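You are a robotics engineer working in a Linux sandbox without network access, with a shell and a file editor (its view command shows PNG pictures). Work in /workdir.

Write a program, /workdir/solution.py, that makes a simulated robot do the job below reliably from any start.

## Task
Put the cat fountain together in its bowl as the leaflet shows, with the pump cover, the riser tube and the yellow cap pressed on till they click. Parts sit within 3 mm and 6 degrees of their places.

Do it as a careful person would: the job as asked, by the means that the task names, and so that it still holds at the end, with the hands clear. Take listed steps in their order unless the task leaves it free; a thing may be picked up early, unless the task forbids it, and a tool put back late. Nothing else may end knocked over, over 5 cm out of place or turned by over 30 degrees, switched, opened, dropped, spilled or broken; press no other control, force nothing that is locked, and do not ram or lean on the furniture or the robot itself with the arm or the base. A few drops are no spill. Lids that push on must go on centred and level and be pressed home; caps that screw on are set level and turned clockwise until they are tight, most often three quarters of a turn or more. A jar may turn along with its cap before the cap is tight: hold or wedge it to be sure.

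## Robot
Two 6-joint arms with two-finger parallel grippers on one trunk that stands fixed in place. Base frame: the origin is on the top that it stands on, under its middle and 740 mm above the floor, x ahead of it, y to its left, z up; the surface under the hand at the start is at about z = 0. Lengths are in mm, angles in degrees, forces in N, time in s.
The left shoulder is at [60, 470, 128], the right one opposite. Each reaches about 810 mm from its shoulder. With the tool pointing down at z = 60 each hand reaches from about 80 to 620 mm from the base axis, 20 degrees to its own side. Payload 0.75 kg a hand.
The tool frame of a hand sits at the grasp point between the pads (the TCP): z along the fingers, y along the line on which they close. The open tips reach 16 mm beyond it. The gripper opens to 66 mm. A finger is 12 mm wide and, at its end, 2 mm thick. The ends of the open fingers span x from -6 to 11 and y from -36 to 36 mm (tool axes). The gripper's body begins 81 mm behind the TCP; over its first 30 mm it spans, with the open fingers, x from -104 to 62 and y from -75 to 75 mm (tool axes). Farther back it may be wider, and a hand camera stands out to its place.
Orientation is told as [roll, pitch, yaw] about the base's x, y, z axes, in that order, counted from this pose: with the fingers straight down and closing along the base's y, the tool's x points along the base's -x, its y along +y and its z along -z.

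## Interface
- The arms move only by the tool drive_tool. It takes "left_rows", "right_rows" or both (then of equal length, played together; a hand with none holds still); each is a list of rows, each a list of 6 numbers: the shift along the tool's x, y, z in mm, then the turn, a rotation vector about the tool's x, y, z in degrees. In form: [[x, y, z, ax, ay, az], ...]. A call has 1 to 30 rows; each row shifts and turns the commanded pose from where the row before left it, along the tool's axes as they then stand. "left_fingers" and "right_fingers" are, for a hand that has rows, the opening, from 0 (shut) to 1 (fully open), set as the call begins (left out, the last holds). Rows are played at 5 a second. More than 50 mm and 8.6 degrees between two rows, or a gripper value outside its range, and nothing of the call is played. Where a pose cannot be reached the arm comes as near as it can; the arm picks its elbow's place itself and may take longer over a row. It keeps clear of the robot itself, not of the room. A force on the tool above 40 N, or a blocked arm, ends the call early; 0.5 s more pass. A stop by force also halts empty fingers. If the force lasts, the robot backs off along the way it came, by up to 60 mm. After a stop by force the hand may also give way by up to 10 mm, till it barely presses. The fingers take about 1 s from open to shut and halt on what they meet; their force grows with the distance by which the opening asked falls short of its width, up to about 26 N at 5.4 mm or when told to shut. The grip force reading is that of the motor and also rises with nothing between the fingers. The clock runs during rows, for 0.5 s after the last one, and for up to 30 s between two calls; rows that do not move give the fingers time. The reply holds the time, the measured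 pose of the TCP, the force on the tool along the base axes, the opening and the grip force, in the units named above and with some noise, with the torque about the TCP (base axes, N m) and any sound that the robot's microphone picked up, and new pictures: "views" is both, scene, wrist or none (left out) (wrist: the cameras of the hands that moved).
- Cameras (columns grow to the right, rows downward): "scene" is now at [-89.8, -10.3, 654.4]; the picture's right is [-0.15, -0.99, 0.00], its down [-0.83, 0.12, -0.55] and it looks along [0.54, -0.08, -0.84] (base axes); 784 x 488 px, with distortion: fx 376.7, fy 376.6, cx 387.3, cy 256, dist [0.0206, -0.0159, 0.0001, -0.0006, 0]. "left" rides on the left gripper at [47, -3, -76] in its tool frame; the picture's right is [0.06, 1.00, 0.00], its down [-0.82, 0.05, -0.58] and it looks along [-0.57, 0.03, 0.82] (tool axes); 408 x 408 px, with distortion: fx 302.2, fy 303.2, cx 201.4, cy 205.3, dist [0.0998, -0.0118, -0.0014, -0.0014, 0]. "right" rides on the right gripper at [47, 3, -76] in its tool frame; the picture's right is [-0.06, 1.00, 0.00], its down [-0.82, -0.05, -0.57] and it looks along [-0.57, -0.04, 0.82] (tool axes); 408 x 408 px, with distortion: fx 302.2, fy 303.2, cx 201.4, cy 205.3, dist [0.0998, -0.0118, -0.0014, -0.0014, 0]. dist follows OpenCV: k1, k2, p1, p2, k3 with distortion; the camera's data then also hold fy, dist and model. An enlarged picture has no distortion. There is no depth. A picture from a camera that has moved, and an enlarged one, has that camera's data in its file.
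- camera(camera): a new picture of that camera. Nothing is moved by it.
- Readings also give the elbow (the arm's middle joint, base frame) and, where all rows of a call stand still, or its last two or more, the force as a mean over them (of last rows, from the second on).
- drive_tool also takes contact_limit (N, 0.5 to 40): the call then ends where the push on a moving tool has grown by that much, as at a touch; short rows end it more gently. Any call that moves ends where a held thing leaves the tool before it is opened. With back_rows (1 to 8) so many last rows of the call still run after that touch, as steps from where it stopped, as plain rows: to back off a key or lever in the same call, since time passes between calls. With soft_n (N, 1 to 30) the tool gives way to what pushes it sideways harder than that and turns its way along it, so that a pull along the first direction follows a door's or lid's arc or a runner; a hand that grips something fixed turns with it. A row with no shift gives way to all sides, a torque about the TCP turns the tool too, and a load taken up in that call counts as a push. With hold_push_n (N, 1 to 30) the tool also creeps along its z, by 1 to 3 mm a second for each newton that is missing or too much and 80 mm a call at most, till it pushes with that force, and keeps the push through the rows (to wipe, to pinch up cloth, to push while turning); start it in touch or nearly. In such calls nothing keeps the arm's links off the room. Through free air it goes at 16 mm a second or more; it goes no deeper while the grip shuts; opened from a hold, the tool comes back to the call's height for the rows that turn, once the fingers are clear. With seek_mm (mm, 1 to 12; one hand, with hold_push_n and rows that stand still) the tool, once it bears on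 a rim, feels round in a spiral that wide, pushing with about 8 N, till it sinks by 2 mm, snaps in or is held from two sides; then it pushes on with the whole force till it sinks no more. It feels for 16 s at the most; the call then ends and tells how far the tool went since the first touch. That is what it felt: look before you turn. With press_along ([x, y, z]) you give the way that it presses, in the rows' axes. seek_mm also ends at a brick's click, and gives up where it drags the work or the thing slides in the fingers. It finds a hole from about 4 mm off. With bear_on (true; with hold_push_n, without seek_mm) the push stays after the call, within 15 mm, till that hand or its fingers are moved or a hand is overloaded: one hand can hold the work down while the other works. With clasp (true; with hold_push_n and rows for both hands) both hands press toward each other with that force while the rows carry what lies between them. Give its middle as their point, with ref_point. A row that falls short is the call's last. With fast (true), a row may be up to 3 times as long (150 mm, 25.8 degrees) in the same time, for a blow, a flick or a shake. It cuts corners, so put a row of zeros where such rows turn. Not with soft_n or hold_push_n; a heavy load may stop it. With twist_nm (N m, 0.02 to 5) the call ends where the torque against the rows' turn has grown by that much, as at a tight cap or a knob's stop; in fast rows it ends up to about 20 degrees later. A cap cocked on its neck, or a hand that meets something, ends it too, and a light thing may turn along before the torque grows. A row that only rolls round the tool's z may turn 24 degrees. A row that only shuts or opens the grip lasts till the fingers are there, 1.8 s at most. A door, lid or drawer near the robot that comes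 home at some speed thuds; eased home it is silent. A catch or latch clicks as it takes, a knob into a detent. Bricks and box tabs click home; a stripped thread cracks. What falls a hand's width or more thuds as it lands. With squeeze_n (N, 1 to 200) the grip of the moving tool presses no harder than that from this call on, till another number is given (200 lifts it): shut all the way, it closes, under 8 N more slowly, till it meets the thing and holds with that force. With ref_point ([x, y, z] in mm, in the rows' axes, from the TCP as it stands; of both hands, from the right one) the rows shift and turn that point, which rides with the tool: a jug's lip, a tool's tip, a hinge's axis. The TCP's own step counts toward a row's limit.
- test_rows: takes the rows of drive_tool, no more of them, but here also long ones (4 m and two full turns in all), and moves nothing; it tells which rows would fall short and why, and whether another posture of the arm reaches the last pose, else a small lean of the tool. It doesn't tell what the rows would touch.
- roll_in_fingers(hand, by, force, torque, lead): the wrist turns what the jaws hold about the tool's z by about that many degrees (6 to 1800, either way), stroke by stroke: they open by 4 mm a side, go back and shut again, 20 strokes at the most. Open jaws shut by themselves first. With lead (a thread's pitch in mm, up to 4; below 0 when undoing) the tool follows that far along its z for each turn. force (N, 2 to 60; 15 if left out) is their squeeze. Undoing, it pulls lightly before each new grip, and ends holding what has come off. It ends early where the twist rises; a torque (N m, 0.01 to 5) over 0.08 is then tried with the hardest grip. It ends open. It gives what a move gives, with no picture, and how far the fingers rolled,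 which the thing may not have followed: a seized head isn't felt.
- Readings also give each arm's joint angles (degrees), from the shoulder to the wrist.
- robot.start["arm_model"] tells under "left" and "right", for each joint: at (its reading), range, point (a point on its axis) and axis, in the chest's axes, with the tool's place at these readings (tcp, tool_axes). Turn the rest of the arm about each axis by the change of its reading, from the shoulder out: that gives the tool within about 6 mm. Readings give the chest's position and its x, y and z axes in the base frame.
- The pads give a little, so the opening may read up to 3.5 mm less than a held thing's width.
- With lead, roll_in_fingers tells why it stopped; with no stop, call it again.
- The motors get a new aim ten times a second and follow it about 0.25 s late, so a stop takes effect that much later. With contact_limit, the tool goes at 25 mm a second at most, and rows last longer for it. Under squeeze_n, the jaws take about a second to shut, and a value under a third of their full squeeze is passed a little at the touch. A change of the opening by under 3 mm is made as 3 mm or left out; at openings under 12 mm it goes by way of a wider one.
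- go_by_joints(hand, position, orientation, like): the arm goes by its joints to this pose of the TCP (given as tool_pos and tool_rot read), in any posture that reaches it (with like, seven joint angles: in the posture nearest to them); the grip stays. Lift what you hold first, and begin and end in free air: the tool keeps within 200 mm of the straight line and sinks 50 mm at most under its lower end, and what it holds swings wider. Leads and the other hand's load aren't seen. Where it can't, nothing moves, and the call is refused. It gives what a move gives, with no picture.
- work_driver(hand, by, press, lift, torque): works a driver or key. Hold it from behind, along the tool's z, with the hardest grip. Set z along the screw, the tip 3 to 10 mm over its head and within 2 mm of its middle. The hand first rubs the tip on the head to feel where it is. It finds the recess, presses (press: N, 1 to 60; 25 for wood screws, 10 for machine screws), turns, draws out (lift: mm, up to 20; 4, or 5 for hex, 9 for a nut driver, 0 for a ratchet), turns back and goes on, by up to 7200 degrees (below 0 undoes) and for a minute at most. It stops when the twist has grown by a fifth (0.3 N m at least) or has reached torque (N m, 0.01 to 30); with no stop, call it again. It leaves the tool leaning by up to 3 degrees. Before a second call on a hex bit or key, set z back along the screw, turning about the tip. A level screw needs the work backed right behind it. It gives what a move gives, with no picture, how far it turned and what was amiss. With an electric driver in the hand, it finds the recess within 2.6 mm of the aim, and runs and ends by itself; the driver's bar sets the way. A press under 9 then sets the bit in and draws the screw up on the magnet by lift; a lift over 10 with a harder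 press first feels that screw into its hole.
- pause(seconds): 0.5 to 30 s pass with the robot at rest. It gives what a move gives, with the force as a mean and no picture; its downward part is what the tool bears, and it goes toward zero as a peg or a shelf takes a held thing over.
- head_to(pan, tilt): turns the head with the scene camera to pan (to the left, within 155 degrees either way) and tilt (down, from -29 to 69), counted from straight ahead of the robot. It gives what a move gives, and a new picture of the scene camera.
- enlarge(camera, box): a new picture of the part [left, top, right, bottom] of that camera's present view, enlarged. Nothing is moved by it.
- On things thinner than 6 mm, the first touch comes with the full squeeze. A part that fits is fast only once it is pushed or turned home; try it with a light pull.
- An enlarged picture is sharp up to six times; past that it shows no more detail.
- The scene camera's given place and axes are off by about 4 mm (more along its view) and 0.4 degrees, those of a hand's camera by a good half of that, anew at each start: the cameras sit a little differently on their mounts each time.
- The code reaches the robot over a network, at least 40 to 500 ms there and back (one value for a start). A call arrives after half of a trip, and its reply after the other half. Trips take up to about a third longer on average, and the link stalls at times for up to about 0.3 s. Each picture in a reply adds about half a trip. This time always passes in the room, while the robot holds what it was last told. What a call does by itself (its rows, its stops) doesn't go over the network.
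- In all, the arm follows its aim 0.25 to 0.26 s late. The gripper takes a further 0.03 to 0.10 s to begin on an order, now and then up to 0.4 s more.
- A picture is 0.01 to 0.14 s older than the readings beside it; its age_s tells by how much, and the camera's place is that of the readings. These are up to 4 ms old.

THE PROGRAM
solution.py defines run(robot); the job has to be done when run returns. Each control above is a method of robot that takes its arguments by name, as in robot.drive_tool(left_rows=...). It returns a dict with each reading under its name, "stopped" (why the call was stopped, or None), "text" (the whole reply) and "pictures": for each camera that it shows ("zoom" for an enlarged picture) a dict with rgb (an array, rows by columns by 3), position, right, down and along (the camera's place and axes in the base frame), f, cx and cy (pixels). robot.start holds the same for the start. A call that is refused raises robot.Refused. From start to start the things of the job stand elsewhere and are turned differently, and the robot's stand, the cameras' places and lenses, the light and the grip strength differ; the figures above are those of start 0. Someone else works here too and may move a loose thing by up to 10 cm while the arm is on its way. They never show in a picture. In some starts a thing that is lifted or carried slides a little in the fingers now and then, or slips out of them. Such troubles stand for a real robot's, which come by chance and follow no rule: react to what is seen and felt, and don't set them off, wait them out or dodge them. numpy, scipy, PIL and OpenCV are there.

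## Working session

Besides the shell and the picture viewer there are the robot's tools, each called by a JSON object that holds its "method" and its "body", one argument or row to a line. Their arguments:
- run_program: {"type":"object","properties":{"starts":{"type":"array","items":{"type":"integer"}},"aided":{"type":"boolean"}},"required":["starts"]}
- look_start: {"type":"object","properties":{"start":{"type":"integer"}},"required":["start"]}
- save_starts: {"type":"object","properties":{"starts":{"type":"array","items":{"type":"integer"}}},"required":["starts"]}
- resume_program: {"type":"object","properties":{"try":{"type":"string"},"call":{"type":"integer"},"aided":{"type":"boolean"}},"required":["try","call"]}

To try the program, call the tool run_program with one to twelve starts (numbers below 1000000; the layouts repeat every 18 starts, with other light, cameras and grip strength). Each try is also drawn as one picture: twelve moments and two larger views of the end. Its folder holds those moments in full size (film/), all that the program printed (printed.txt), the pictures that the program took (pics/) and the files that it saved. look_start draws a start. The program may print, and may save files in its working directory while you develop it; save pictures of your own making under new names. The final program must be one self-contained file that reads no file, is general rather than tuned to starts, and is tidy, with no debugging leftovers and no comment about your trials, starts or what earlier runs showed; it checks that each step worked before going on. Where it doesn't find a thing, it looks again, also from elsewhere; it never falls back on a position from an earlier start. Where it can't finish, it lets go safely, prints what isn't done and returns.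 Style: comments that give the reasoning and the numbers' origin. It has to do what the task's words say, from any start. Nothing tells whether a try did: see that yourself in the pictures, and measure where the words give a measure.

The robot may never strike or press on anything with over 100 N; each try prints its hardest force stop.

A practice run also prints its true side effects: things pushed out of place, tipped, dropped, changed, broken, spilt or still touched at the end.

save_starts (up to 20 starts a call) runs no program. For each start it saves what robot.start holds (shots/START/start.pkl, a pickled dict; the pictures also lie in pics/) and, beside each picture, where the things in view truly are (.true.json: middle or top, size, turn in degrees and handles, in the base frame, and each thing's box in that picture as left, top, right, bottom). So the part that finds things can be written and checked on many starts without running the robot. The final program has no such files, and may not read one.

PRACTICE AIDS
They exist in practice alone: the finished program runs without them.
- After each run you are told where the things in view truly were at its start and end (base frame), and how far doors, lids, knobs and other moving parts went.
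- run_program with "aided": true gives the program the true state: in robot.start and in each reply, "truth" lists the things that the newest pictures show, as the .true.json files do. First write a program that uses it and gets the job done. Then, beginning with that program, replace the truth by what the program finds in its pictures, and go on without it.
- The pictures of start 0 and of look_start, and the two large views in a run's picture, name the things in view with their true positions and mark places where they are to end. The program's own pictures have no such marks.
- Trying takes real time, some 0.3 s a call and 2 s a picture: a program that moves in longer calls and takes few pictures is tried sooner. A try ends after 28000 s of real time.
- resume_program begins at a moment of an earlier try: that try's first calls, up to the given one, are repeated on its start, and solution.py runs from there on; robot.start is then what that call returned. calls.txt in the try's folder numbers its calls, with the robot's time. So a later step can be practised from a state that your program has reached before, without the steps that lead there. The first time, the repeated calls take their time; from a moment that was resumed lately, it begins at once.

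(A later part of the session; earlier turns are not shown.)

```bash
cd /workdir/dev; ls; wc -l m*.py; awk 'length>120 && !/note\(/ {print FILENAME": "FNR": "length}' m[0-9]_*.py; cat final.py
```

```text
base.py
c1.py
dbg.py
e1.py
e10.py
e11.py
e12.py
e2.py
e20.py
e21.py
e22.py
e23.py
e24.py
e25.py
e3.py
e30.py
e31.py
e4.py
e5.py
e6.py
e7.py
e8.py
e9.py
f.py
final.py
g1.py
g2.py
g3.pkl
g3.py
g3b.pkl
g4.py
g5.py
geo.py
h.sh
head.txt
k1.pkl
k1.py
k2.py
k3.py
k4.py
k5.py
k6.py
k7.py
k8.py
k9.py
last.py
lib.py
log.py
m0_geom.py
m2_fit.py
m3_old.txt
m3_parts.py
m4_arm.py
m5_plan.py
m6_cal.py
m7_survey.py
m8_job.py
m8_old.txt
mk.sh
n.sh
pickfits.py
r1.py
res.py
rp.py
s1.py
s2.py
s3.py
s4.py
s5.py
sheet.py
slips.py
sub.py
t.py
tplan.py
util.py
vis.py
x1.py
x10.py
x11.py
x2.py
x3.py
x4.py
x5.py
x6.py
x7.py
x8.py
x9.py
   100 m0_geom.py
   286 m2_fit.py
   195 m3_parts.py
   293 m4_arm.py
   203 m5_plan.py
    79 m6_cal.py
   158 m7_survey.py
   691 m8_job.py
  2005 total
m2_fit.py: 90: 139
m2_fit.py: 171: 124
m2_fit.py: 259: 123
m2_fit.py: 269: 126
m3_parts.py: 94: 121
m3_parts.py: 105: 133
m3_parts.py: 106: 126
m3_parts.py: 114: 121
m3_parts.py: 189: 125
m4_arm.py: 60: 129
m4_arm.py: 122: 128
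m4_arm.py: 132: 134
m4_arm.py: 171: 123
m4_arm.py: 197: 123
m4_arm.py: 213: 125
m5_plan.py: 17: 126
m5_plan.py: 40: 129
m5_plan.py: 47: 131
m5_plan.py: 89: 128
m5_plan.py: 165: 123
m5_plan.py: 193: 128
m6_cal.py: 26: 122
m6_cal.py: 37: 127
m7_survey.py: 30: 138
m7_survey.py: 118: 129
m7_survey.py: 120: 132
m8_job.py: 54: 124
m8_job.py: 231: 127
m8_job.py: 232: 132
m8_job.py: 338: 130
m8_job.py: 346: 128
m8_job.py: 387: 123
m8_job.py: 415: 129
m8_job.py: 425: 135
m8_job.py: 493: 127
m8_job.py: 595: 121
# builds the final solution.py: sources without notes
import glob,re,ast,builtins
text=open('/workdir/dev/head.txt').read()+'\n\n\n'.join(open(f).read().strip('\n') for f in sorted(glob.glob('/workdir/dev/m[0-9]_*.py')))+'\n'
lines=[l.rstrip() for l in text.split('\n') if not re.match(r'\s*(if [^:]*: )?note\(',l)]
text='\n'.join(lines)
assert 'note(' not in text
open('/workdir/solution.py','w').write(text); tree=ast.parse(text)
for k,l in enumerate(lines):
    if len(l)>120: print('long',k+1,len(l),l.strip()[:70])
# unused names
loads={n.id for n in ast.walk(tree) if isinstance(n,ast.Name) and isinstance(n.ctx,ast.Load)}|{n.attr for n in ast.walk(tree) if isinstance(n,ast.Attribute) and isinstance(n.ctx,ast.Load)}
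for n in ast.walk(tree):
    if isinstance(n,(ast.FunctionDef,ast.ClassDef)) and n.name not in loads and not n.name.startswith('__') and n.name!='run': print('unused def',n.name)
    if isinstance(n,ast.Attribute) and isinstance(n.ctx,ast.Store) and n.attr not in loads: print('unused attr',n.attr)
    if isinstance(n,ast.FunctionDef):
        L={m.id for m in ast.walk(n) if isinstance(m,ast.Name) and isinstance(m.ctx,ast.Load)}
        S={m.id for m in ast.walk(n) if isinstance(m,ast.Name) and isinstance(m.ctx,ast.Store)}|{a.arg for a in n.args.args}
        if S-L-{'_','self'}: print('unused in',n.name,S-L-{'_','self'})
for n in tree.body:
    if isinstance(n,ast.Assign):
        for m in ast.walk(n):
            if isinstance(m,ast.Name) and isinstance(m.ctx,ast.Store) and m.id not in loads: print('unused',m.id)
defined={n.id for n in ast.walk(tree) if isinstance(n,ast.Name) and isinstance(n.ctx,ast.Store)}|{n.name for n in ast.walk(tree) if isinstance(n,(ast.FunctionDef,ast.ClassDef,ast.ExceptHandler))}|{a.arg for n in ast.walk(tree) if isinstance(n,ast.arguments) for a in n.args+[x for x in (n.vararg,n.kwarg) if x]}|{(a.asname or a.name) for n in ast.walk(tree) if isinstance(n,(ast.Import,ast.ImportFrom)) for a in n.names}
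print('undefined',{n.id for n in ast.walk(tree) if isinstance(n,ast.Name)}-defined-set(dir(builtins)))
print(len(lines),'lines')
```

```bash
cd /workdir/dev; cat head.txt m0_geom.py m2_fit.py
```

```text
"""Puts the cat fountain together in its bowl, in the order of its leaflet.

Everything is found by fitting the parts' edges to pictures. The scene camera finds the things on the
table. The arms' readings are some degrees off, so each arm is then calibrated on pictures of the bowl.
For each part the hand's camera measures the seat, the part on the table and the part in the fingers;
the part is lined up and lowered, and a picture shows whether it sits. The pump cover, the riser tube
and the cap are pressed with the fingertips till their click is heard.

Whenever a check fails (a part was moved, has slipped out or does not go in) the hand is freed, the
table is surveyed again, and the step is begun anew from what is seen.
"""

import cv2
import numpy as np
from scipy.linalg import block_diag
from scipy.optimize import least_squares
from scipy.spatial.transform import Rotation

# ----------------------------------------------------------------------------
# Poses (mm and degrees throughout)
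# ----------------------------------------------------------------------------

UP = np.array([0.0, 0.0, 1.0])
TOOL_DOWN = np.diag([-1.0, 1.0, -1.0])      # the tool's axes at roll = pitch = yaw = 0


def turn(vector):
    """Rotation matrix of a rotation vector."""
    return cv2.Rodrigues(np.radians(np.asarray(vector, float)))[0]


def turn_of(matrix):
    """Rotation vector of a rotation matrix."""
    return np.degrees(Rotation.from_matrix(matrix).as_rotvec())


def yawed(angle):
    return turn([0, 0, angle])


def pitched(angle):
    return turn([0, angle, 0])


def norm(v):
    return float(np.linalg.norm(v))


def unit(v):
    return v / np.maximum(np.linalg.norm(v, axis=-1, keepdims=True), 1e-9)


def heading(v):
    return float(np.degrees(np.arctan2(v[1], v[0])))


def wrap(angle, period=360.0):
    return (angle + period / 2) % period - period / 2


def swing(a, b):
    """The smallest rotation that takes the unit vector a to b."""
    axis = np.cross(a, b)
    return turn(unit(axis) * np.degrees(np.arctan2(norm(axis), a @ b)))


class Pose:
    """A place p with axes R (columns)."""

    def __init__(self, p=(0, 0, 0), R=None):
        self.p = np.array(p, float)
        self.R = np.eye(3) if R is None else np.array(R, float)

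    def __matmul__(self, other):
        return Pose(self.p + self.R @ other.p, self.R @ other.R)

    def __call__(self, points):
        return self.p + np.asarray(points, float) @ self.R.T

    def inv(self):
        return Pose(-self.R.T @ self.p, self.R.T)

    def shifted(self, by):
        return Pose(self.p + by, self.R)

    def raised(self, by):
        return self.shifted(UP * by)

    def nudged(self, step):
        """Shifted by step[:3] and turned about its own place by step[3:], in outer axes."""
        return Pose(self.p + step[:3], turn(step[3:]) @ self.R)

    def minus(self, other):
        """The step by which other is nudged to self."""
        return np.r_[self.p - other.p, turn_of(self.R @ other.R.T)]

    def upright(self):
        return Pose(self.p, swing(self.R[:, 2], UP) @ self.R)

    @property
    def tilt(self):
        return float(np.degrees(np.arccos(np.clip(self.R[2, 2], -1, 1))))

    @property
    def yaw(self):
        return heading(self.upright().R[:, 0])


def turned(pose, angles):
    return [pose @ Pose(R=yawed(angle)) for angle in angles]


# ----------------------------------------------------------------------------
# Fitting a part's edges to a picture
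# ----------------------------------------------------------------------------

def camera_pose(picture):
    u, _, vt = np.linalg.svd(np.column_stack([picture["right"], picture["down"], picture["along"]]))
    return Pose(picture["position"], u @ vt)


class View:
    """A picture as seen by a pinhole camera. pose has the axes right, down, along."""

    def __init__(self, picture):
        rgb = np.ascontiguousarray(picture["rgb"])
        self.f = float(picture["f"])
        self.centre = np.array([picture["cx"], picture["cy"]], float)
        self.size = np.array(rgb.shape[1::-1])
        self.hidden = np.zeros(rgb.shape[:2], np.uint8)     # pixels that tell nothing
        if picture.get("dist") is not None:
            lens = np.array([[self.f, 0, self.centre[0]], [0, picture["fy"], self.centre[1]], [0, 0, 1]])
            plain = lens.copy()
            plain[1, 1] = self.f
            u, v = cv2.initUndistortRectifyMap(lens, np.array(picture["dist"], float), None, plain,
                                               tuple(map(int, self.size)), cv2.CV_32FC1)
            rgb = cv2.remap(rgb, u, v, cv2.INTER_CUBIC, borderMode=cv2.BORDER_REPLICATE)
            self.hidden[~self.inside(np.dstack([u, v]), 1)] = 1
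        self.pose = camera_pose(picture)
        self.rgb = rgb
        self.image = cv2.GaussianBlur(rgb.astype(np.float32), (0, 0), 0.7)
        self._edge_maps = {}

    def local(self, points):
        return (np.asarray(points) - self.pose.p) @ self.pose.R

    def project(self, points):
        d = self.local(points)
        return self.centre + self.f * d[..., :2] / np.maximum(d[..., 2:], 1.0)

    def scale(self, point):
        """Pixels a millimetre at this point."""
        return self.f / max(self.local(point)[2], 1.0)

    def ray(self, uv):
        uv = np.asarray(uv, float)
        return np.concatenate([(uv - self.centre) / self.f, np.ones(uv.shape[:-1] + (1,))], -1) @ self.pose.R.T

    def on_level(self, uv, z):
        d = self.ray(uv)
        return self.pose.p + d * ((z - self.pose.p[2]) / d[..., 2:])

    def inside(self, uv, margin=3):
        return ((uv > margin) & (uv < self.size - 1 - margin)).all(-1)

    def open_at(self, uv):
        ij = np.clip(np.round(uv).astype(int), 0, self.size - 1)
        return self.inside(uv) & (self.hidden[ij[..., 1], ij[..., 0]] == 0)

    def sample(self, uv, image=None):
        image = self.image if image is None else image
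        grid = np.asarray(uv, np.float32).reshape(len(uv), -1, 2)
        out = cv2.remap(image, grid, None, cv2.INTER_LINEAR, borderMode=cv2.BORDER_REPLICATE)
        return out.reshape(uv.shape[:-1] + image.shape[2:])

    def hide(self, points, margin):
        """Marks the outline of these points, grown by margin pixels, as hidden."""
        hull = cv2.convexHull(np.clip(self.project(points), -9000, 9000).round().astype(np.int32))
        cv2.fillConvexPoly(self.hidden, hull, 1)
        cv2.polylines(self.hidden, [hull], True, 1, max(1, int(2 * margin)))

    def edge_maps(self, shrink, border):
        """For 8 directions, how much each pixel of the shrunk picture looks like an edge across it."""
        if shrink not in self._edge_maps:
            image = cv2.GaussianBlur(self.image, (0, 0), 0.3 + 0.3 * shrink)
            gain = 12.0 / np.sqrt(cv2.blur(image.mean(2), (5, 5)) + 25.0)
            gx, gy = (cv2.Sobel(image, cv2.CV_32F, *d) * (gain[..., None] / 8) for d in ((1, 0), (0, 1)))
            xx, xy, yy = (gx * gx).sum(2), (gx * gy).sum(2), (gy * gy).sum(2)
            maps = []
            for a in np.arange(8) * np.pi / 8:
                across = np.maximum(np.cos(a) ** 2 * xx + np.sin(2 * a) * xy + np.sin(a) ** 2 * yy, 0)
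                along = np.maximum(xx + yy - across, 0)
                strength = np.maximum(np.sqrt(across) - 1.5 * np.sqrt(along), 0)
                strength = strength / (strength + 5.0)
                # Less its surroundings, so that soft shadows count for little.
                strength -= 0.7 * cv2.GaussianBlur(strength, (0, 0), 2.0 + shrink)
                strength[self.hidden > 0] = 0.03
                strength = cv2.dilate(strength, np.ones((shrink + 1, shrink + 1), np.uint8))
                maps.append(strength[::shrink, ::shrink])
            self._edge_maps[shrink] = np.array(maps)
        if (shrink, border) not in self._edge_maps:
            self._edge_maps[shrink, border] = np.pad(self._edge_maps[shrink], ((0, 0), (border,) * 2, (border,) * 2), constant_values=0.03)
        return self._edge_maps[shrink, border]

    def edges_near(self, uv, normal, reach):
        """Along each normal, the offset and strength of the likeliest edge within reach pixels."""
        offsets = np.arange(-reach - 1.5, reach + 1.51, 0.5)
        tangent = normal[:, ::-1] * [1, -1]
        grid = (uv[:, None, None] + offsets[None, :, None, None] * normal[:, None, None]
                + np.arange(-2.0, 2.1)[None, None, :, None] * tangent[:, None, None])
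        profile = self.sample(grid).mean(2)
        gain = 12.0 / np.sqrt(profile.mean((1, 2)) + 25.0)
        slope = np.linalg.norm(profile[:, 4:] - profile[:, :-4], axis=2) * gain[:, None]
        offsets = offsets[2:-2]
        mid = slope[:, 1:-1]
        peak = (mid >= slope[:, :-2]) & (mid > slope[:, 2:])
        merit = peak * np.sqrt(mid) * np.exp(-(offsets[1:-1] / reach) ** 2)
        k, i = merit.argmax(1) + 1, np.arange(len(uv))
        a, b, c = slope[i, k - 1], slope[i, k], slope[i, k + 1]
        found = merit.max(1) > 0
        return (offsets[k] + np.clip(0.25 * (a - c) / np.minimum(a - 2 * b + c, -1e-6), -0.3, 0.3)) * found, b * found


class Shape:
    """A part, with its origin under its middle.

    profile: its outline (radius, height), which is turned about z; circles: the corners that show as
    edges; sides: pairs of corners between which its outline shows; lines: other edges, each as two
    ends and the normals of the faces that meet there; blocks: boxes (low, high) that also hide things;
    marks: tells by radius and height which edges set it apart from the many other circles in the bowl.
    """
    CELLS = 4       # cells a millimetre in the map of the profile
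    STEPS = np.r_[np.arange(0.5, 12, 0.5), np.arange(12, 200, 1.5)]

    def __init__(self, profile, circles=(), sides=(), lines=(), blocks=(), marks=lambda r, z: r < 0):
        self.circles, self.sides, self.blocks, self.marks = circles, sides, blocks, marks
        self.lines = [np.array(line, float) for line in lines]
        rings = [yawed(a) @ [r, 0, z] for r, z in profile for a in range(0, 360, 15 if r > 40 else 30)]
        self.corners = np.array(rings + [end for line in self.lines for end in line[:2]])
        self.radius, self.height = np.hypot(*self.corners.T[:2]).max(), self.corners[:, 2].max()
        self.middle = (self.corners.min(0) + self.corners.max(0)) / 2
        solid = np.zeros((int(self.height + 4) * self.CELLS, int(self.radius + 3) * self.CELLS), np.uint8)
        if profile:
            cv2.fillPoly(solid, [np.round(np.add(profile, [0, 1]) * self.CELLS * 16).astype(np.int32)], 1, shift=4)
        self.solid = cv2.erode(solid, np.ones((3, 3), np.uint8))

    def weigh(self, points):
        """Which edge points are marks, and weights by which these count as much as all the rest."""
        marked = self.marks(np.hypot(points[:, 0], points[:, 1]), points[:, 2])
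        return marked, np.where(marked, np.clip((~marked).sum() / (marked.sum() + 5), 1, 4), 1.0)

    def contains(self, points):
        """Which points (in the part's frame) lie inside it."""
        r = (np.hypot(points[..., 0], points[..., 1]) * self.CELLS + 0.5).astype(int)
        z = ((points[..., 2] + 1) * self.CELLS + 0.5).astype(int)
        inside = self.solid[np.clip(z, 0, len(self.solid) - 1), np.minimum(r, self.solid.shape[1] - 1)] > 0
        for low, high in self.blocks:
            inside |= ((points > np.add(low, 0.3)) & (points < np.subtract(high, 0.3))).all(-1)
        return inside

    def hides(self, points, eye):
        """Which points (in the part's frame) the part hides from eye."""
        return self.contains(points[:, None] + unit(eye - points)[:, None] * self.STEPS[None, :, None]).any(1)

    def edge_points(self, eye, spacing):
        """Points on the edges that face eye, about spacing mm apart, with the edges' directions."""
        points, ways = [np.zeros((0, 3))], [np.zeros((0, 3))]

        def add_line(a, b):
            n = int(np.clip(norm(b - a) / spacing, 2, 60))
            points.append(a + (b - a) * ((np.arange(n) + 0.5) / n)[:, None])
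            ways.append(np.tile(unit(b - a), (n, 1)))

        for r, z in self.circles:
            a = np.linspace(0, 2 * np.pi, int(np.clip(2 * np.pi * r / spacing, 16, 150)), endpoint=False)
            points.append(np.column_stack([r * np.cos(a), r * np.sin(a), np.full(len(a), z)]))
            ways.append(np.column_stack([-np.sin(a), np.cos(a), 0 * a]))
        for (r0, z0), (r1, z1) in self.sides:
            # The outline runs where the line of sight grazes the cone.
            c = (r0 + (r1 - r0) * (eye[2] - z0) / (z1 - z0)) / max(np.hypot(eye[0], eye[1]), 1e-6)
            if abs(c) < 0.95:
                for a in np.arctan2(eye[1], eye[0]) + np.arccos(c) * np.array([-1, 1]):
                    add_line(np.array([r0 * np.cos(a), r0 * np.sin(a), z0]), np.array([r1 * np.cos(a), r1 * np.sin(a), z1]))
        for line in self.lines:
            if (line[2:] @ unit(eye - line[0]) > 0.05).any():
                add_line(line[0], line[1])
        points, ways = np.concatenate(points), np.concatenate(ways)
        seen = ~self.hides(points, eye)
        return points[seen], ways[seen]


def visible_edges(view, shape, pose, others=(), pixels=5.0):
    """The edge points of the part at pose that view can see past the other (shape, pose) pairs."""
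    points, ways = shape.edge_points(pose.inv()(view.pose.p), pixels / view.scale(pose.p))
    seen = view.open_at(view.project(pose(points)))
    points, ways = points[seen], ways[seen]
    for other, place in others:
        into = place.inv()
        seen = ~other.hides(into(pose(points)), into(view.pose.p))
        points, ways = points[seen], ways[seen]
    return points, ways


def drawn(view, pose, points, ways):
    """Where the edge points lie in the picture, and the edges' normals there."""
    uv = view.project(pose(points))
    return uv, unit(view.project(pose(points + 0.1 * ways)) - uv)[:, ::-1] * [1, -1]


class Fit:
    """A fitted pose. share: the part of its edge points that lie on an edge of the picture."""

    def __init__(self, pose, share=0.0, count=0):
        self.pose, self.share, self.count, self.merit = pose, share, count, 0.0

    @property
    def evidence(self):
        """For comparing poses that show different edges: a bare outline fits as well as all of them, but tells less."""
        return (self.share - 0.3) * self.count


def refine(view, shape, pose, prior, spread, others=(), reaches=(5, 4, 3, 2, 2, 1.5)):
    """Pulls the part's edges onto the picture's, held by the prior pose with its covariance."""
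    stiffness = np.linalg.inv(spread)
    for k, reach in enumerate(reaches):
        if k % 3 == 0:
            points, ways = visible_edges(view, shape, pose, others)
            if len(points) < 12:
                return Fit(pose)
            marked, weights = shape.weigh(points)
        uv, normal = drawn(view, pose, points, ways)
        offset, strength = view.edges_near(uv, normal, reach)
        found = uv + normal * offset[:, None]
        trust = weights * np.clip((strength - 3.0) / 12.0, 0, 1)
        for _ in range(3):
            at = pose(points)
            d, uv = view.local(at), view.project(at)
            miss = ((found - uv) * normal).sum(1)
            pull = np.column_stack([normal * view.f, -(normal * (uv - view.centre)).sum(1)]) / d[:, 2:] @ view.pose.R.T
            slopes = np.hstack([pull, np.radians(np.cross(at - pose.p, pull))])
            # Neighbouring points err alike, so each counts as if good to 0.7 px only.
            weight = trust / (1 + (miss / max(0.4, reach / 4)) ** 2) / 0.7 ** 2
            info = slopes.T @ (slopes * weight[:, None]) + stiffness
            pose = pose.nudged(np.linalg.solve(info, slopes.T @ (weight * miss) + stiffness @ prior.minus(pose)))
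    on_edge = np.clip((strength - 3.0) / 5.0, 0, 1) * np.exp(-(miss / 0.8) ** 2)
    # Marks and other edges must both be there; a group of few points tells little.
    shares = [(on_edge[group].sum() + 4 * on_edge.mean()) / (group.sum() + 4) for group in (marked, ~marked)]
    return Fit(pose, float(np.sqrt(np.prod(shares))), len(points))


def best_shifts(view, shape, pose, span, others, keep):
    """Slides the part's edges over the picture by up to span mm: the best (merit, shift in pixels)."""
    points, ways = visible_edges(view, shape, pose, others, pixels=7.0)
    if len(points) < 10:
        return []
    span = span * view.scale(pose.p)
    shrink = 2 if span < 60 else 3
    n = int(span / shrink) + 1
    maps = view.edge_maps(shrink, n + 1)
    uv, normal = drawn(view, pose, points, ways)
    ways = np.round(np.arctan2(normal[:, 1], normal[:, 0]) * 8 / np.pi).astype(int) % 8
    total = np.zeros((2 * n + 1, 2 * n + 1), np.float32)
    weights = shape.weigh(points)[1]
    for (u, v), way, weight in zip(np.round(uv / shrink).astype(int), ways, (weights / weights.sum()).tolist()):
        total += weight * maps[way, v + 1:v + 2 * n + 2, u + 1:u + 2 * n + 2]
    peaks = np.argwhere(total == cv2.dilate(total, np.ones((5, 5), np.uint8)))
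    peaks = peaks[np.argsort(-total[tuple(peaks.T)])[:keep]]
    return [(total[v, u], (np.array([u, v]) - n) * shrink) for v, u in peaks]


def locate(view, shape, guesses, span, spread, others=(), level=True, tries=4, expected=None, judge=lambda fit: fit.merit):
    """The best fit within span mm of any of the guessed poses.

    With level the part keeps the guess's height while it is slid, else its distance from the camera.
    A fit away from the expected pose has to be clearly better than one near it.
    """
    starts = []
    for guess in guesses:
        middle = guess(shape.middle)
        # What hides the part at the guess says nothing about places far from it.
        for merit, shift in best_shifts(view, shape, guess, span, others if span < 50 else (), max(2, tries // len(guesses))):
            uv = view.project(middle) + shift
            to = view.on_level(uv, middle[2]) if level else view.pose.p + view.ray(uv) * view.local(middle)[2]
            starts.append((merit, guess.shifted(to - middle)))
    starts = [start for _, start in sorted(starts, key=lambda start: -start[0])[:tries]] + [expected or guesses[0]]
    fits = [refine(view, shape, start, start, spread, others) for start in starts]
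    for fit in fits:
        step = fit.pose.minus(expected or fit.pose)
        surprise = (norm(step[:3]) + shape.radius * np.radians(norm(step[3:]))) / span
        fit.merit = fit.share * min(fit.count / 60, 1) - min(0.04 * surprise, 0.12)
    return max(fits, key=judge)


def spread_of(across, up, tilt, spin, axes=np.eye(3)):
    """A pose's covariance from its standard deviations; tilt and spin are about the part's own axes."""
    return block_diag(np.diag([across, across, up]) ** 2, axes @ np.diag([tilt, tilt, spin]) ** 2 @ axes.T)
```

```bash
cd /workdir/dev; cat m3_parts.py; cat sub.py
```

```text
# ----------------------------------------------------------------------------
# The parts. Sizes were measured on pictures of each part from above, aside and below.
# ----------------------------------------------------------------------------

def slab(outline, low, high):
    """The edges of a flat piece whose outline runs anticlockwise."""
    corners = np.array(outline, float)
    ends = list(zip(corners, np.roll(corners, -1, 0)))
    outward = [np.r_[unit((b - a)[::-1] * [1, -1]), 0] for a, b in ends]
    lines = []
    for k, ((a, b), out) in enumerate(zip(ends, outward)):
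        lines += [((*a, high), (*b, high), out, UP), ((*a, low), (*b, low), out, -UP)]
        if np.cross(outward[k - 1], out)[2] > 0.7:
            lines.append(((*a, low), (*a, high), out, outward[k - 1]))
    return lines


def box(low, high):
    return slab([low[:2], (high[0], low[1]), high[:2], (low[0], high[1])], low[2], high[2])


def strokes(*points):
    """Edges on a face that looks up."""
    return [(a, b, UP, UP) for a, b in zip(points, points[1:])]


def around(lines, count):
    return [np.array(line, float) @ yawed(360 / count * k).T for k in range(count) for line in lines]


def arc(radius, chord, count):
    """The part of a circle that lies beyond x = chord."""
    a = np.linspace(-1, 1, count) * np.arccos(chord / radius)
    return np.column_stack([np.cos(a), np.sin(a)]) * radius


OVERTURNED = 50         # a part tilted by more cannot be taken in the usual way


class Part:
    """A kind of part.

    period: the turn after which it looks the same (0: round). The fingers take it at grip (x, and the
    tips' height), where it is width wide, with the tool's x at one of the headings grip_turns;
    under the tips it reaches up to floor. In the fountain its underside lies at the height seat,
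    having first met another part at the height lead; the fingertips cannot get lower than stop.
    push: for a part that clicks, the fingers' opening for pressing on its top, and that top's height.
    waist: if it can be stood up again, the height and width of the grip for that, and its tilt on its side.
    hollow: it is held from inside, by opening the fingers.
    """

    def __init__(self, name, shape, colour, period=0, grip=None, width=0.0, grip_turns=(0,), floor=0.0, rest=0.0,
                 seat=0.0, lead=0.0, stop=0.0, push=None, waist=None, hollow=False):
        self.name, self.shape, self.colour, self.period = name, shape, np.array(colour, float), period
        self.grip, self.width, self.grip_turns, self.floor = grip, width, grip_turns, floor
        self.rest, self.seat, self.lead, self.stop = rest, seat, lead, stop
        self.push, self.waist, self.hollow = push, waist, hollow

    def opening(self, spare):
        """The fingers' opening that clears it by spare mm."""
        return self.width - 11 if self.hollow else min(self.width + spare, OPEN)

    def fills(self, width):
        """Whether fingers that halt at this width have it. The pads give a little; in a ring the depth counts too."""
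        if self.hollow:
            return abs(width - self.width) < 7
        return (self.waist[1] if self.waist else self.width) - 4 < width < self.width + 3

    def alike(self, pose):
        """The poses in which the part looks as at this one."""
        return turned(pose, range(0, 360, self.period or 15))

    def apart(self, one, other):
        """How far its middle lies apart in these two poses; a cartridge's turn counts as well."""
        spin = abs(wrap(one.yaw - other.yaw)) if self.period == 360 else 0
        return norm(one(self.shape.middle) - other(self.shape.middle)) + np.radians(spin) * self.shape.radius

    def upended(self, pose):
        return pose @ Pose(UP * self.shape.height, pitched(180))

    def nearest_rest(self, tilt):
        """Of the tilts at which it stays lying on the table, the nearest."""
        return 0 if tilt < OVERTURNED or not self.waist else 180 if tilt > 135 else self.waist[2]

    def tipped(self, tilt):
        """Its axes when it has tipped over toward x. The impeller then lies on two of its blades."""
        return pitched(tilt) @ yawed(self.period / 2)

    def resting(self, spot, axes):
        """The pose with these axes in which its middle is over the spot and its lowest corner at the spot's height."""
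        return Pose(spot - np.r_[axes[:2] @ self.shape.middle, (self.shape.corners @ axes[2]).min()], axes)

    def grasps(self, source, goal):
        """The tool's poses in the part's frame for bringing it from source to goal, with their costs, the best first."""
        if source.tilt > OVERTURNED:
            tilts = source.tilt, goal.tilt
            grasps = [(0.3 * abs(more), self.waist_grasp(np.mean(tilts) + more, roll, tilts))
                      for more in (0, 4, -4, 8, -8, 15, -15, 25, -25) for roll in (0, 180)]
            if self is IMPELLER and abs(source.tilt - goal.tilt) < 30:
                # It is as long as it is wide, so beside the bowl's wall the fingers may close any way across it.
                grasps += [(15 + 0.3 * abs(slant), self.waist_grasp(source.tilt, roll, tilts, 11, slant))
                           for slant in (0, 18, -18) for roll in range(0, 360, 30)]
            return grasps
        # The fingers are wedges, which have a poor hold inside a ring if they lean much.
        return [(0.5 * abs(lean) + 2.0 * self.hollow * max(0, abs(lean) - 15) + 0.05 * abs(wrap(angle, 90)), self.grasp(angle, lean))
                for lean in (0, 5, -5, 10, -10, 15, -15, 20, -20, 25, -25, 30, -30, 35, -35, 40) for angle in self.grip_turns]

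    def grasp(self, angle, lean):
        """A grasp from above that leans about the line on which the fingers close."""
        axes = yawed(angle) @ pitched(-lean) @ TOOL_DOWN
        # A leaning tip's lower corner, up to 8.5 mm from the pad's middle, has to clear the floor.
        tips = max(self.grip[1], self.floor + 1.5 + 8.5 * np.sin(np.radians(abs(lean))))
        depth = min(5.0, (self.shape.height - tips) / 2)
        return Pose([self.grip[0], 0, tips + depth * axes[2, 2] ** 2], axes) @ Pose([-PAD, 0, depth * -axes[2, 2] - TIP])

    def waist_grasp(self, lean, roll, tilts, height=None, slant=0):
        """A grasp at any lean whose tips clear the table when the part lies at each of these tilts."""
        axes = self.tipped(lean).T @ yawed(roll) @ pitched(slant) @ TOOL_DOWN
        tool = Pose(UP * (height or self.waist[0]), axes) @ Pose([-PAD, 0, 6 - TIP])
        for tilt in tilts:
            up = self.tipped(tilt)[2]
            short = (self.shape.corners @ up).min() + 1.5 - (tool(finger_points(self.width)) @ up).min()
            tool = tool.shifted(up * max(short, 0))
        return tool


BOWL = Part("bowl", Shape(
    [(0, 0), (74, 0), (78, 3), (86, 72), (80, 72), (79, 44), (73, 44), (72, 14), (66, 8), (31, 8), (31, 15), (26, 15),
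     (24, 12), (24, 8), (0, 8)],
    circles=[(86, 72), (80, 72), (72, 14), (66, 8), (31, 15), (26, 15)]), (-0.35, -0.62, 0.36))
PUMP = Part("pump", Shape(
    [(0, 0), (21.5, 0), (23, 1.8), (23, 18.7), (13.4, 18.7), (13.4, 21.2), (12.4, 22), (12.2, 18.8), (7.8, 18.8),
     (6.5, 17.6), (6.5, 7), (0, 7)],
    circles=[(21.5, 0), (23, 1.8), (23, 18.7), (12.3, 22), (7.8, 18.8), (6.5, 17.6)], sides=[((23, 1.8), (23, 18.7))],
    marks=lambda r, z: r < 14),
    (-1.17, -0.13, 0.27), grip=(0, 9), width=46, floor=7, seat=7.2, lead=15, stop=15, waist=(10, 46, 90))
IMPELLER = Part("impeller", Shape(
    [(0, 0), (5, 0), (6, 1.2), (6, 12.6), (3.8, 12.6), (3.8, 22), (0, 22)],
    circles=[(6, 1.2), (6, 12.6), (3.8, 22)], sides=[((6, 1.2), (6, 12.6))],
    lines=around(box((3.8, -0.95, 12.6), (10.4, 0.95, 21.5)), 4),
    blocks=[((-10.4, -0.95, 12.6), (10.4, 0.95, 21.5)), ((-0.95, -10.4, 12.6), (0.95, 10.4, 21.5))]),
    (0.09, -0.10, 0.24), 90, grip=(0, 10), width=21, seat=14.5, lead=27, stop=30, waist=(16, 16, 80))
COVER = Part("pump cover", Shape(
    [(15.1, 0), (23, 0), (23, 13), (22, 14), (4.7, 14), (4.7, 21.5), (3.4, 24), (0, 24), (0, 11), (14, 11), (14, 1)],
    circles=[(15.1, 0), (14, 1), (14, 11), (23, 0), (23, 13), (22, 14), (4.7, 14), (3.4, 24)],
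    sides=[((23, 0), (23, 13)), ((4.7, 14), (4.7, 21.5))], marks=lambda r, z: r < 16),
    (-0.08, -0.15, 0.32), grip=(0, 2.5), width=46, seat=26.4, lead=31, stop=26, push=(24, 14), waist=(8, 46, 90))
# The foam is held from inside: any grip from outside squashes it, and then it does not go over the cover.
SLEEVE = Part("foam sleeve", Shape(
    [(25, 0), (29.5, 0), (29.5, 26), (23.75, 26), (23.75, 2)],
    circles=[(29.5, 0), (29.5, 26), (23.75, 26), (23.75, 2)], sides=[((29.5, 0), (29.5, 26))]),
    (-0.41, -0.38, 0.65), grip=(0, 18), width=35, seat=15, lead=40.4, stop=40.4, hollow=True)
RISER = Part("riser tube", Shape(
    [(5.9, 0), (7.3, 0), (7.3, 74), (6.2, 76), (5, 76), (5, 1)],
    circles=[(7.3, 0), (5.9, 0), (7.3, 74), (5, 76)], sides=[((7.3, 0), (7.3, 74)), ((7.3, 74), (6.2, 76))],
    marks=lambda r, z: np.abs(z - 38) > 35.5),
    (0.25, -0.10, 0.27), grip=(0, 50), width=14.6, rest=12, seat=40.4, lead=50.4, push=(8, 76),
    waist=(50, 14.6, 90))
CARRIER = Part("filter carrier", Shape(
    [(10, 0), (77.5, 0), (79, 1.5), (79, 16), (76.5, 16), (76.5, 2.5), (14, 2.5), (14, 22), (8, 22), (8, 2)],
    circles=[(79, 1.5), (79, 16), (76.5, 16), (76.5, 2.5), (14, 22), (7.9, 22)], sides=[((14, 2.5), (14, 22))],
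    lines=around(box((14, -1.6, 2.5), (76.5, 1.6, 12.4)), 2), blocks=[((-76.5, -1.6, 2.5), (76.5, 1.6, 12.4))],
    marks=lambda r, z: (r > 15) & (r < 76)),
    (0.25, -0.13, 0.31), 180, grip=(0, 6), width=28, grip_turns=(0, 20, -20, 40, -40), floor=2.5,
    seat=44, lead=116.4)
TAB = ((41.2, -12.7, 8), (48.8, 12.7, 18.9))
CARTRIDGE = Part("filter cartridge", Shape(
    [], lines=slab(np.vstack([arc(73.5, 3, 19), arc(17, 3, 7)[::-1]]), 0, 7.7) + box(*TAB), blocks=[TAB],
    marks=lambda r, z: z > 7.9),
    (-0.33, -0.14, 0.30), 360, grip=(45, 9.8), width=8, grip_turns=(90, 270), floor=8, seat=46.7, lead=66)
DISH = Part("drinking dish", Shape(
    [(10, 2), (77, 0), (79, 6), (85, 6), (85, 7.2), (14, 7.5), (14, 22), (8, 22), (8, 4)],
    circles=[(85, 7.2), (76.7, 7.2), (14, 22), (7.9, 22)], sides=[((14, 9), (14, 22))],
    lines=around(strokes((55, -1.5, 7.6), (69, -1.5, 7.2)) + strokes((55, 1.5, 7.6), (69, 1.5, 7.2)), 12),
    marks=lambda r, z: r < 70),
    (-0.27, -0.18, 0.26), 30, grip=(0, 10.5), width=28, grip_turns=(0, 15), floor=8.5, seat=66, lead=116.4)
PETAL = [(12, 4.7, 5.1), (19.6, 8.3, 4.3), (22.9, 7.7, 4), (26.6, 3.4, 3.6)]
FLOWER = Part("flower", Shape(
    [(10, 0), (12, 0), (12, 18), (8, 18), (8, 2)], circles=[(12, 18), (8, 18)], sides=[((12, 6), (12, 18))],
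    lines=around(strokes(*PETAL, (27.7, 0, 3.5), *[(x, -y, z) for x, y, z in PETAL[::-1]]), 6),
    marks=lambda r, z: r < 12.1),
    (-0.05, 0.24, 0.42), 60, grip=(0, 7), width=24, grip_turns=(0, 15, 30, 45), floor=5.2, seat=88, lead=116.4)
CAP = Part("yellow cap", Shape(
    [(8.8, 0), (11.5, 0), (11.5, 12), (8, 15.5), (0, 15.5), (0, 7), (7.6, 7), (7.6, 1.2)],
    circles=[(8.8, 0), (7.6, 1.2), (7.6, 7), (11.5, 0), (11.5, 12), (8, 15.5)], sides=[((11.5, 0), (11.5, 12))]),
    (-0.18, -0.02, -1.07), grip=(0, 2), width=23, seat=108.3, lead=116.4, stop=106, push=(0, 15.5), waist=(7, 23, 90))
# The leaflet's board leans back by 30 degrees from its front edge.
LEAFLET = Part("leaflet", Shape(
    [], lines=strokes((0, -210, 3), (153, -210, 265), (153, 210, 265), (0, 210, 3), (0, -210, 3))), (0.14, -0.11, 0.26), 360)
# The table is told by its far edge, right behind which stands a wall.
TABLE = Part("table", Shape([], lines=strokes((0, -700, 0), (0, 700, 0))), (0, 0, 0), 360)
# The bowl's rim alone, which stays in sight whatever is in the bowl.
RIM = Shape([(0, 0), (74, 0), (86, 72), (0, 71)], circles=[(86, 72), (80, 72)])


def sub(f,*pairs):
    s=open(f).read()
    for a,b in pairs:
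        assert a in s,(f,a)
        s=s.replace(a,b)
    open(f,'w').write(s)
def between(f,a,b,new):
    s=open(f).read(); i=s.index(a); j=s.index(b,i) if b else len(s)
    open(f,'w').write(s[:i]+new+s[j:])
```

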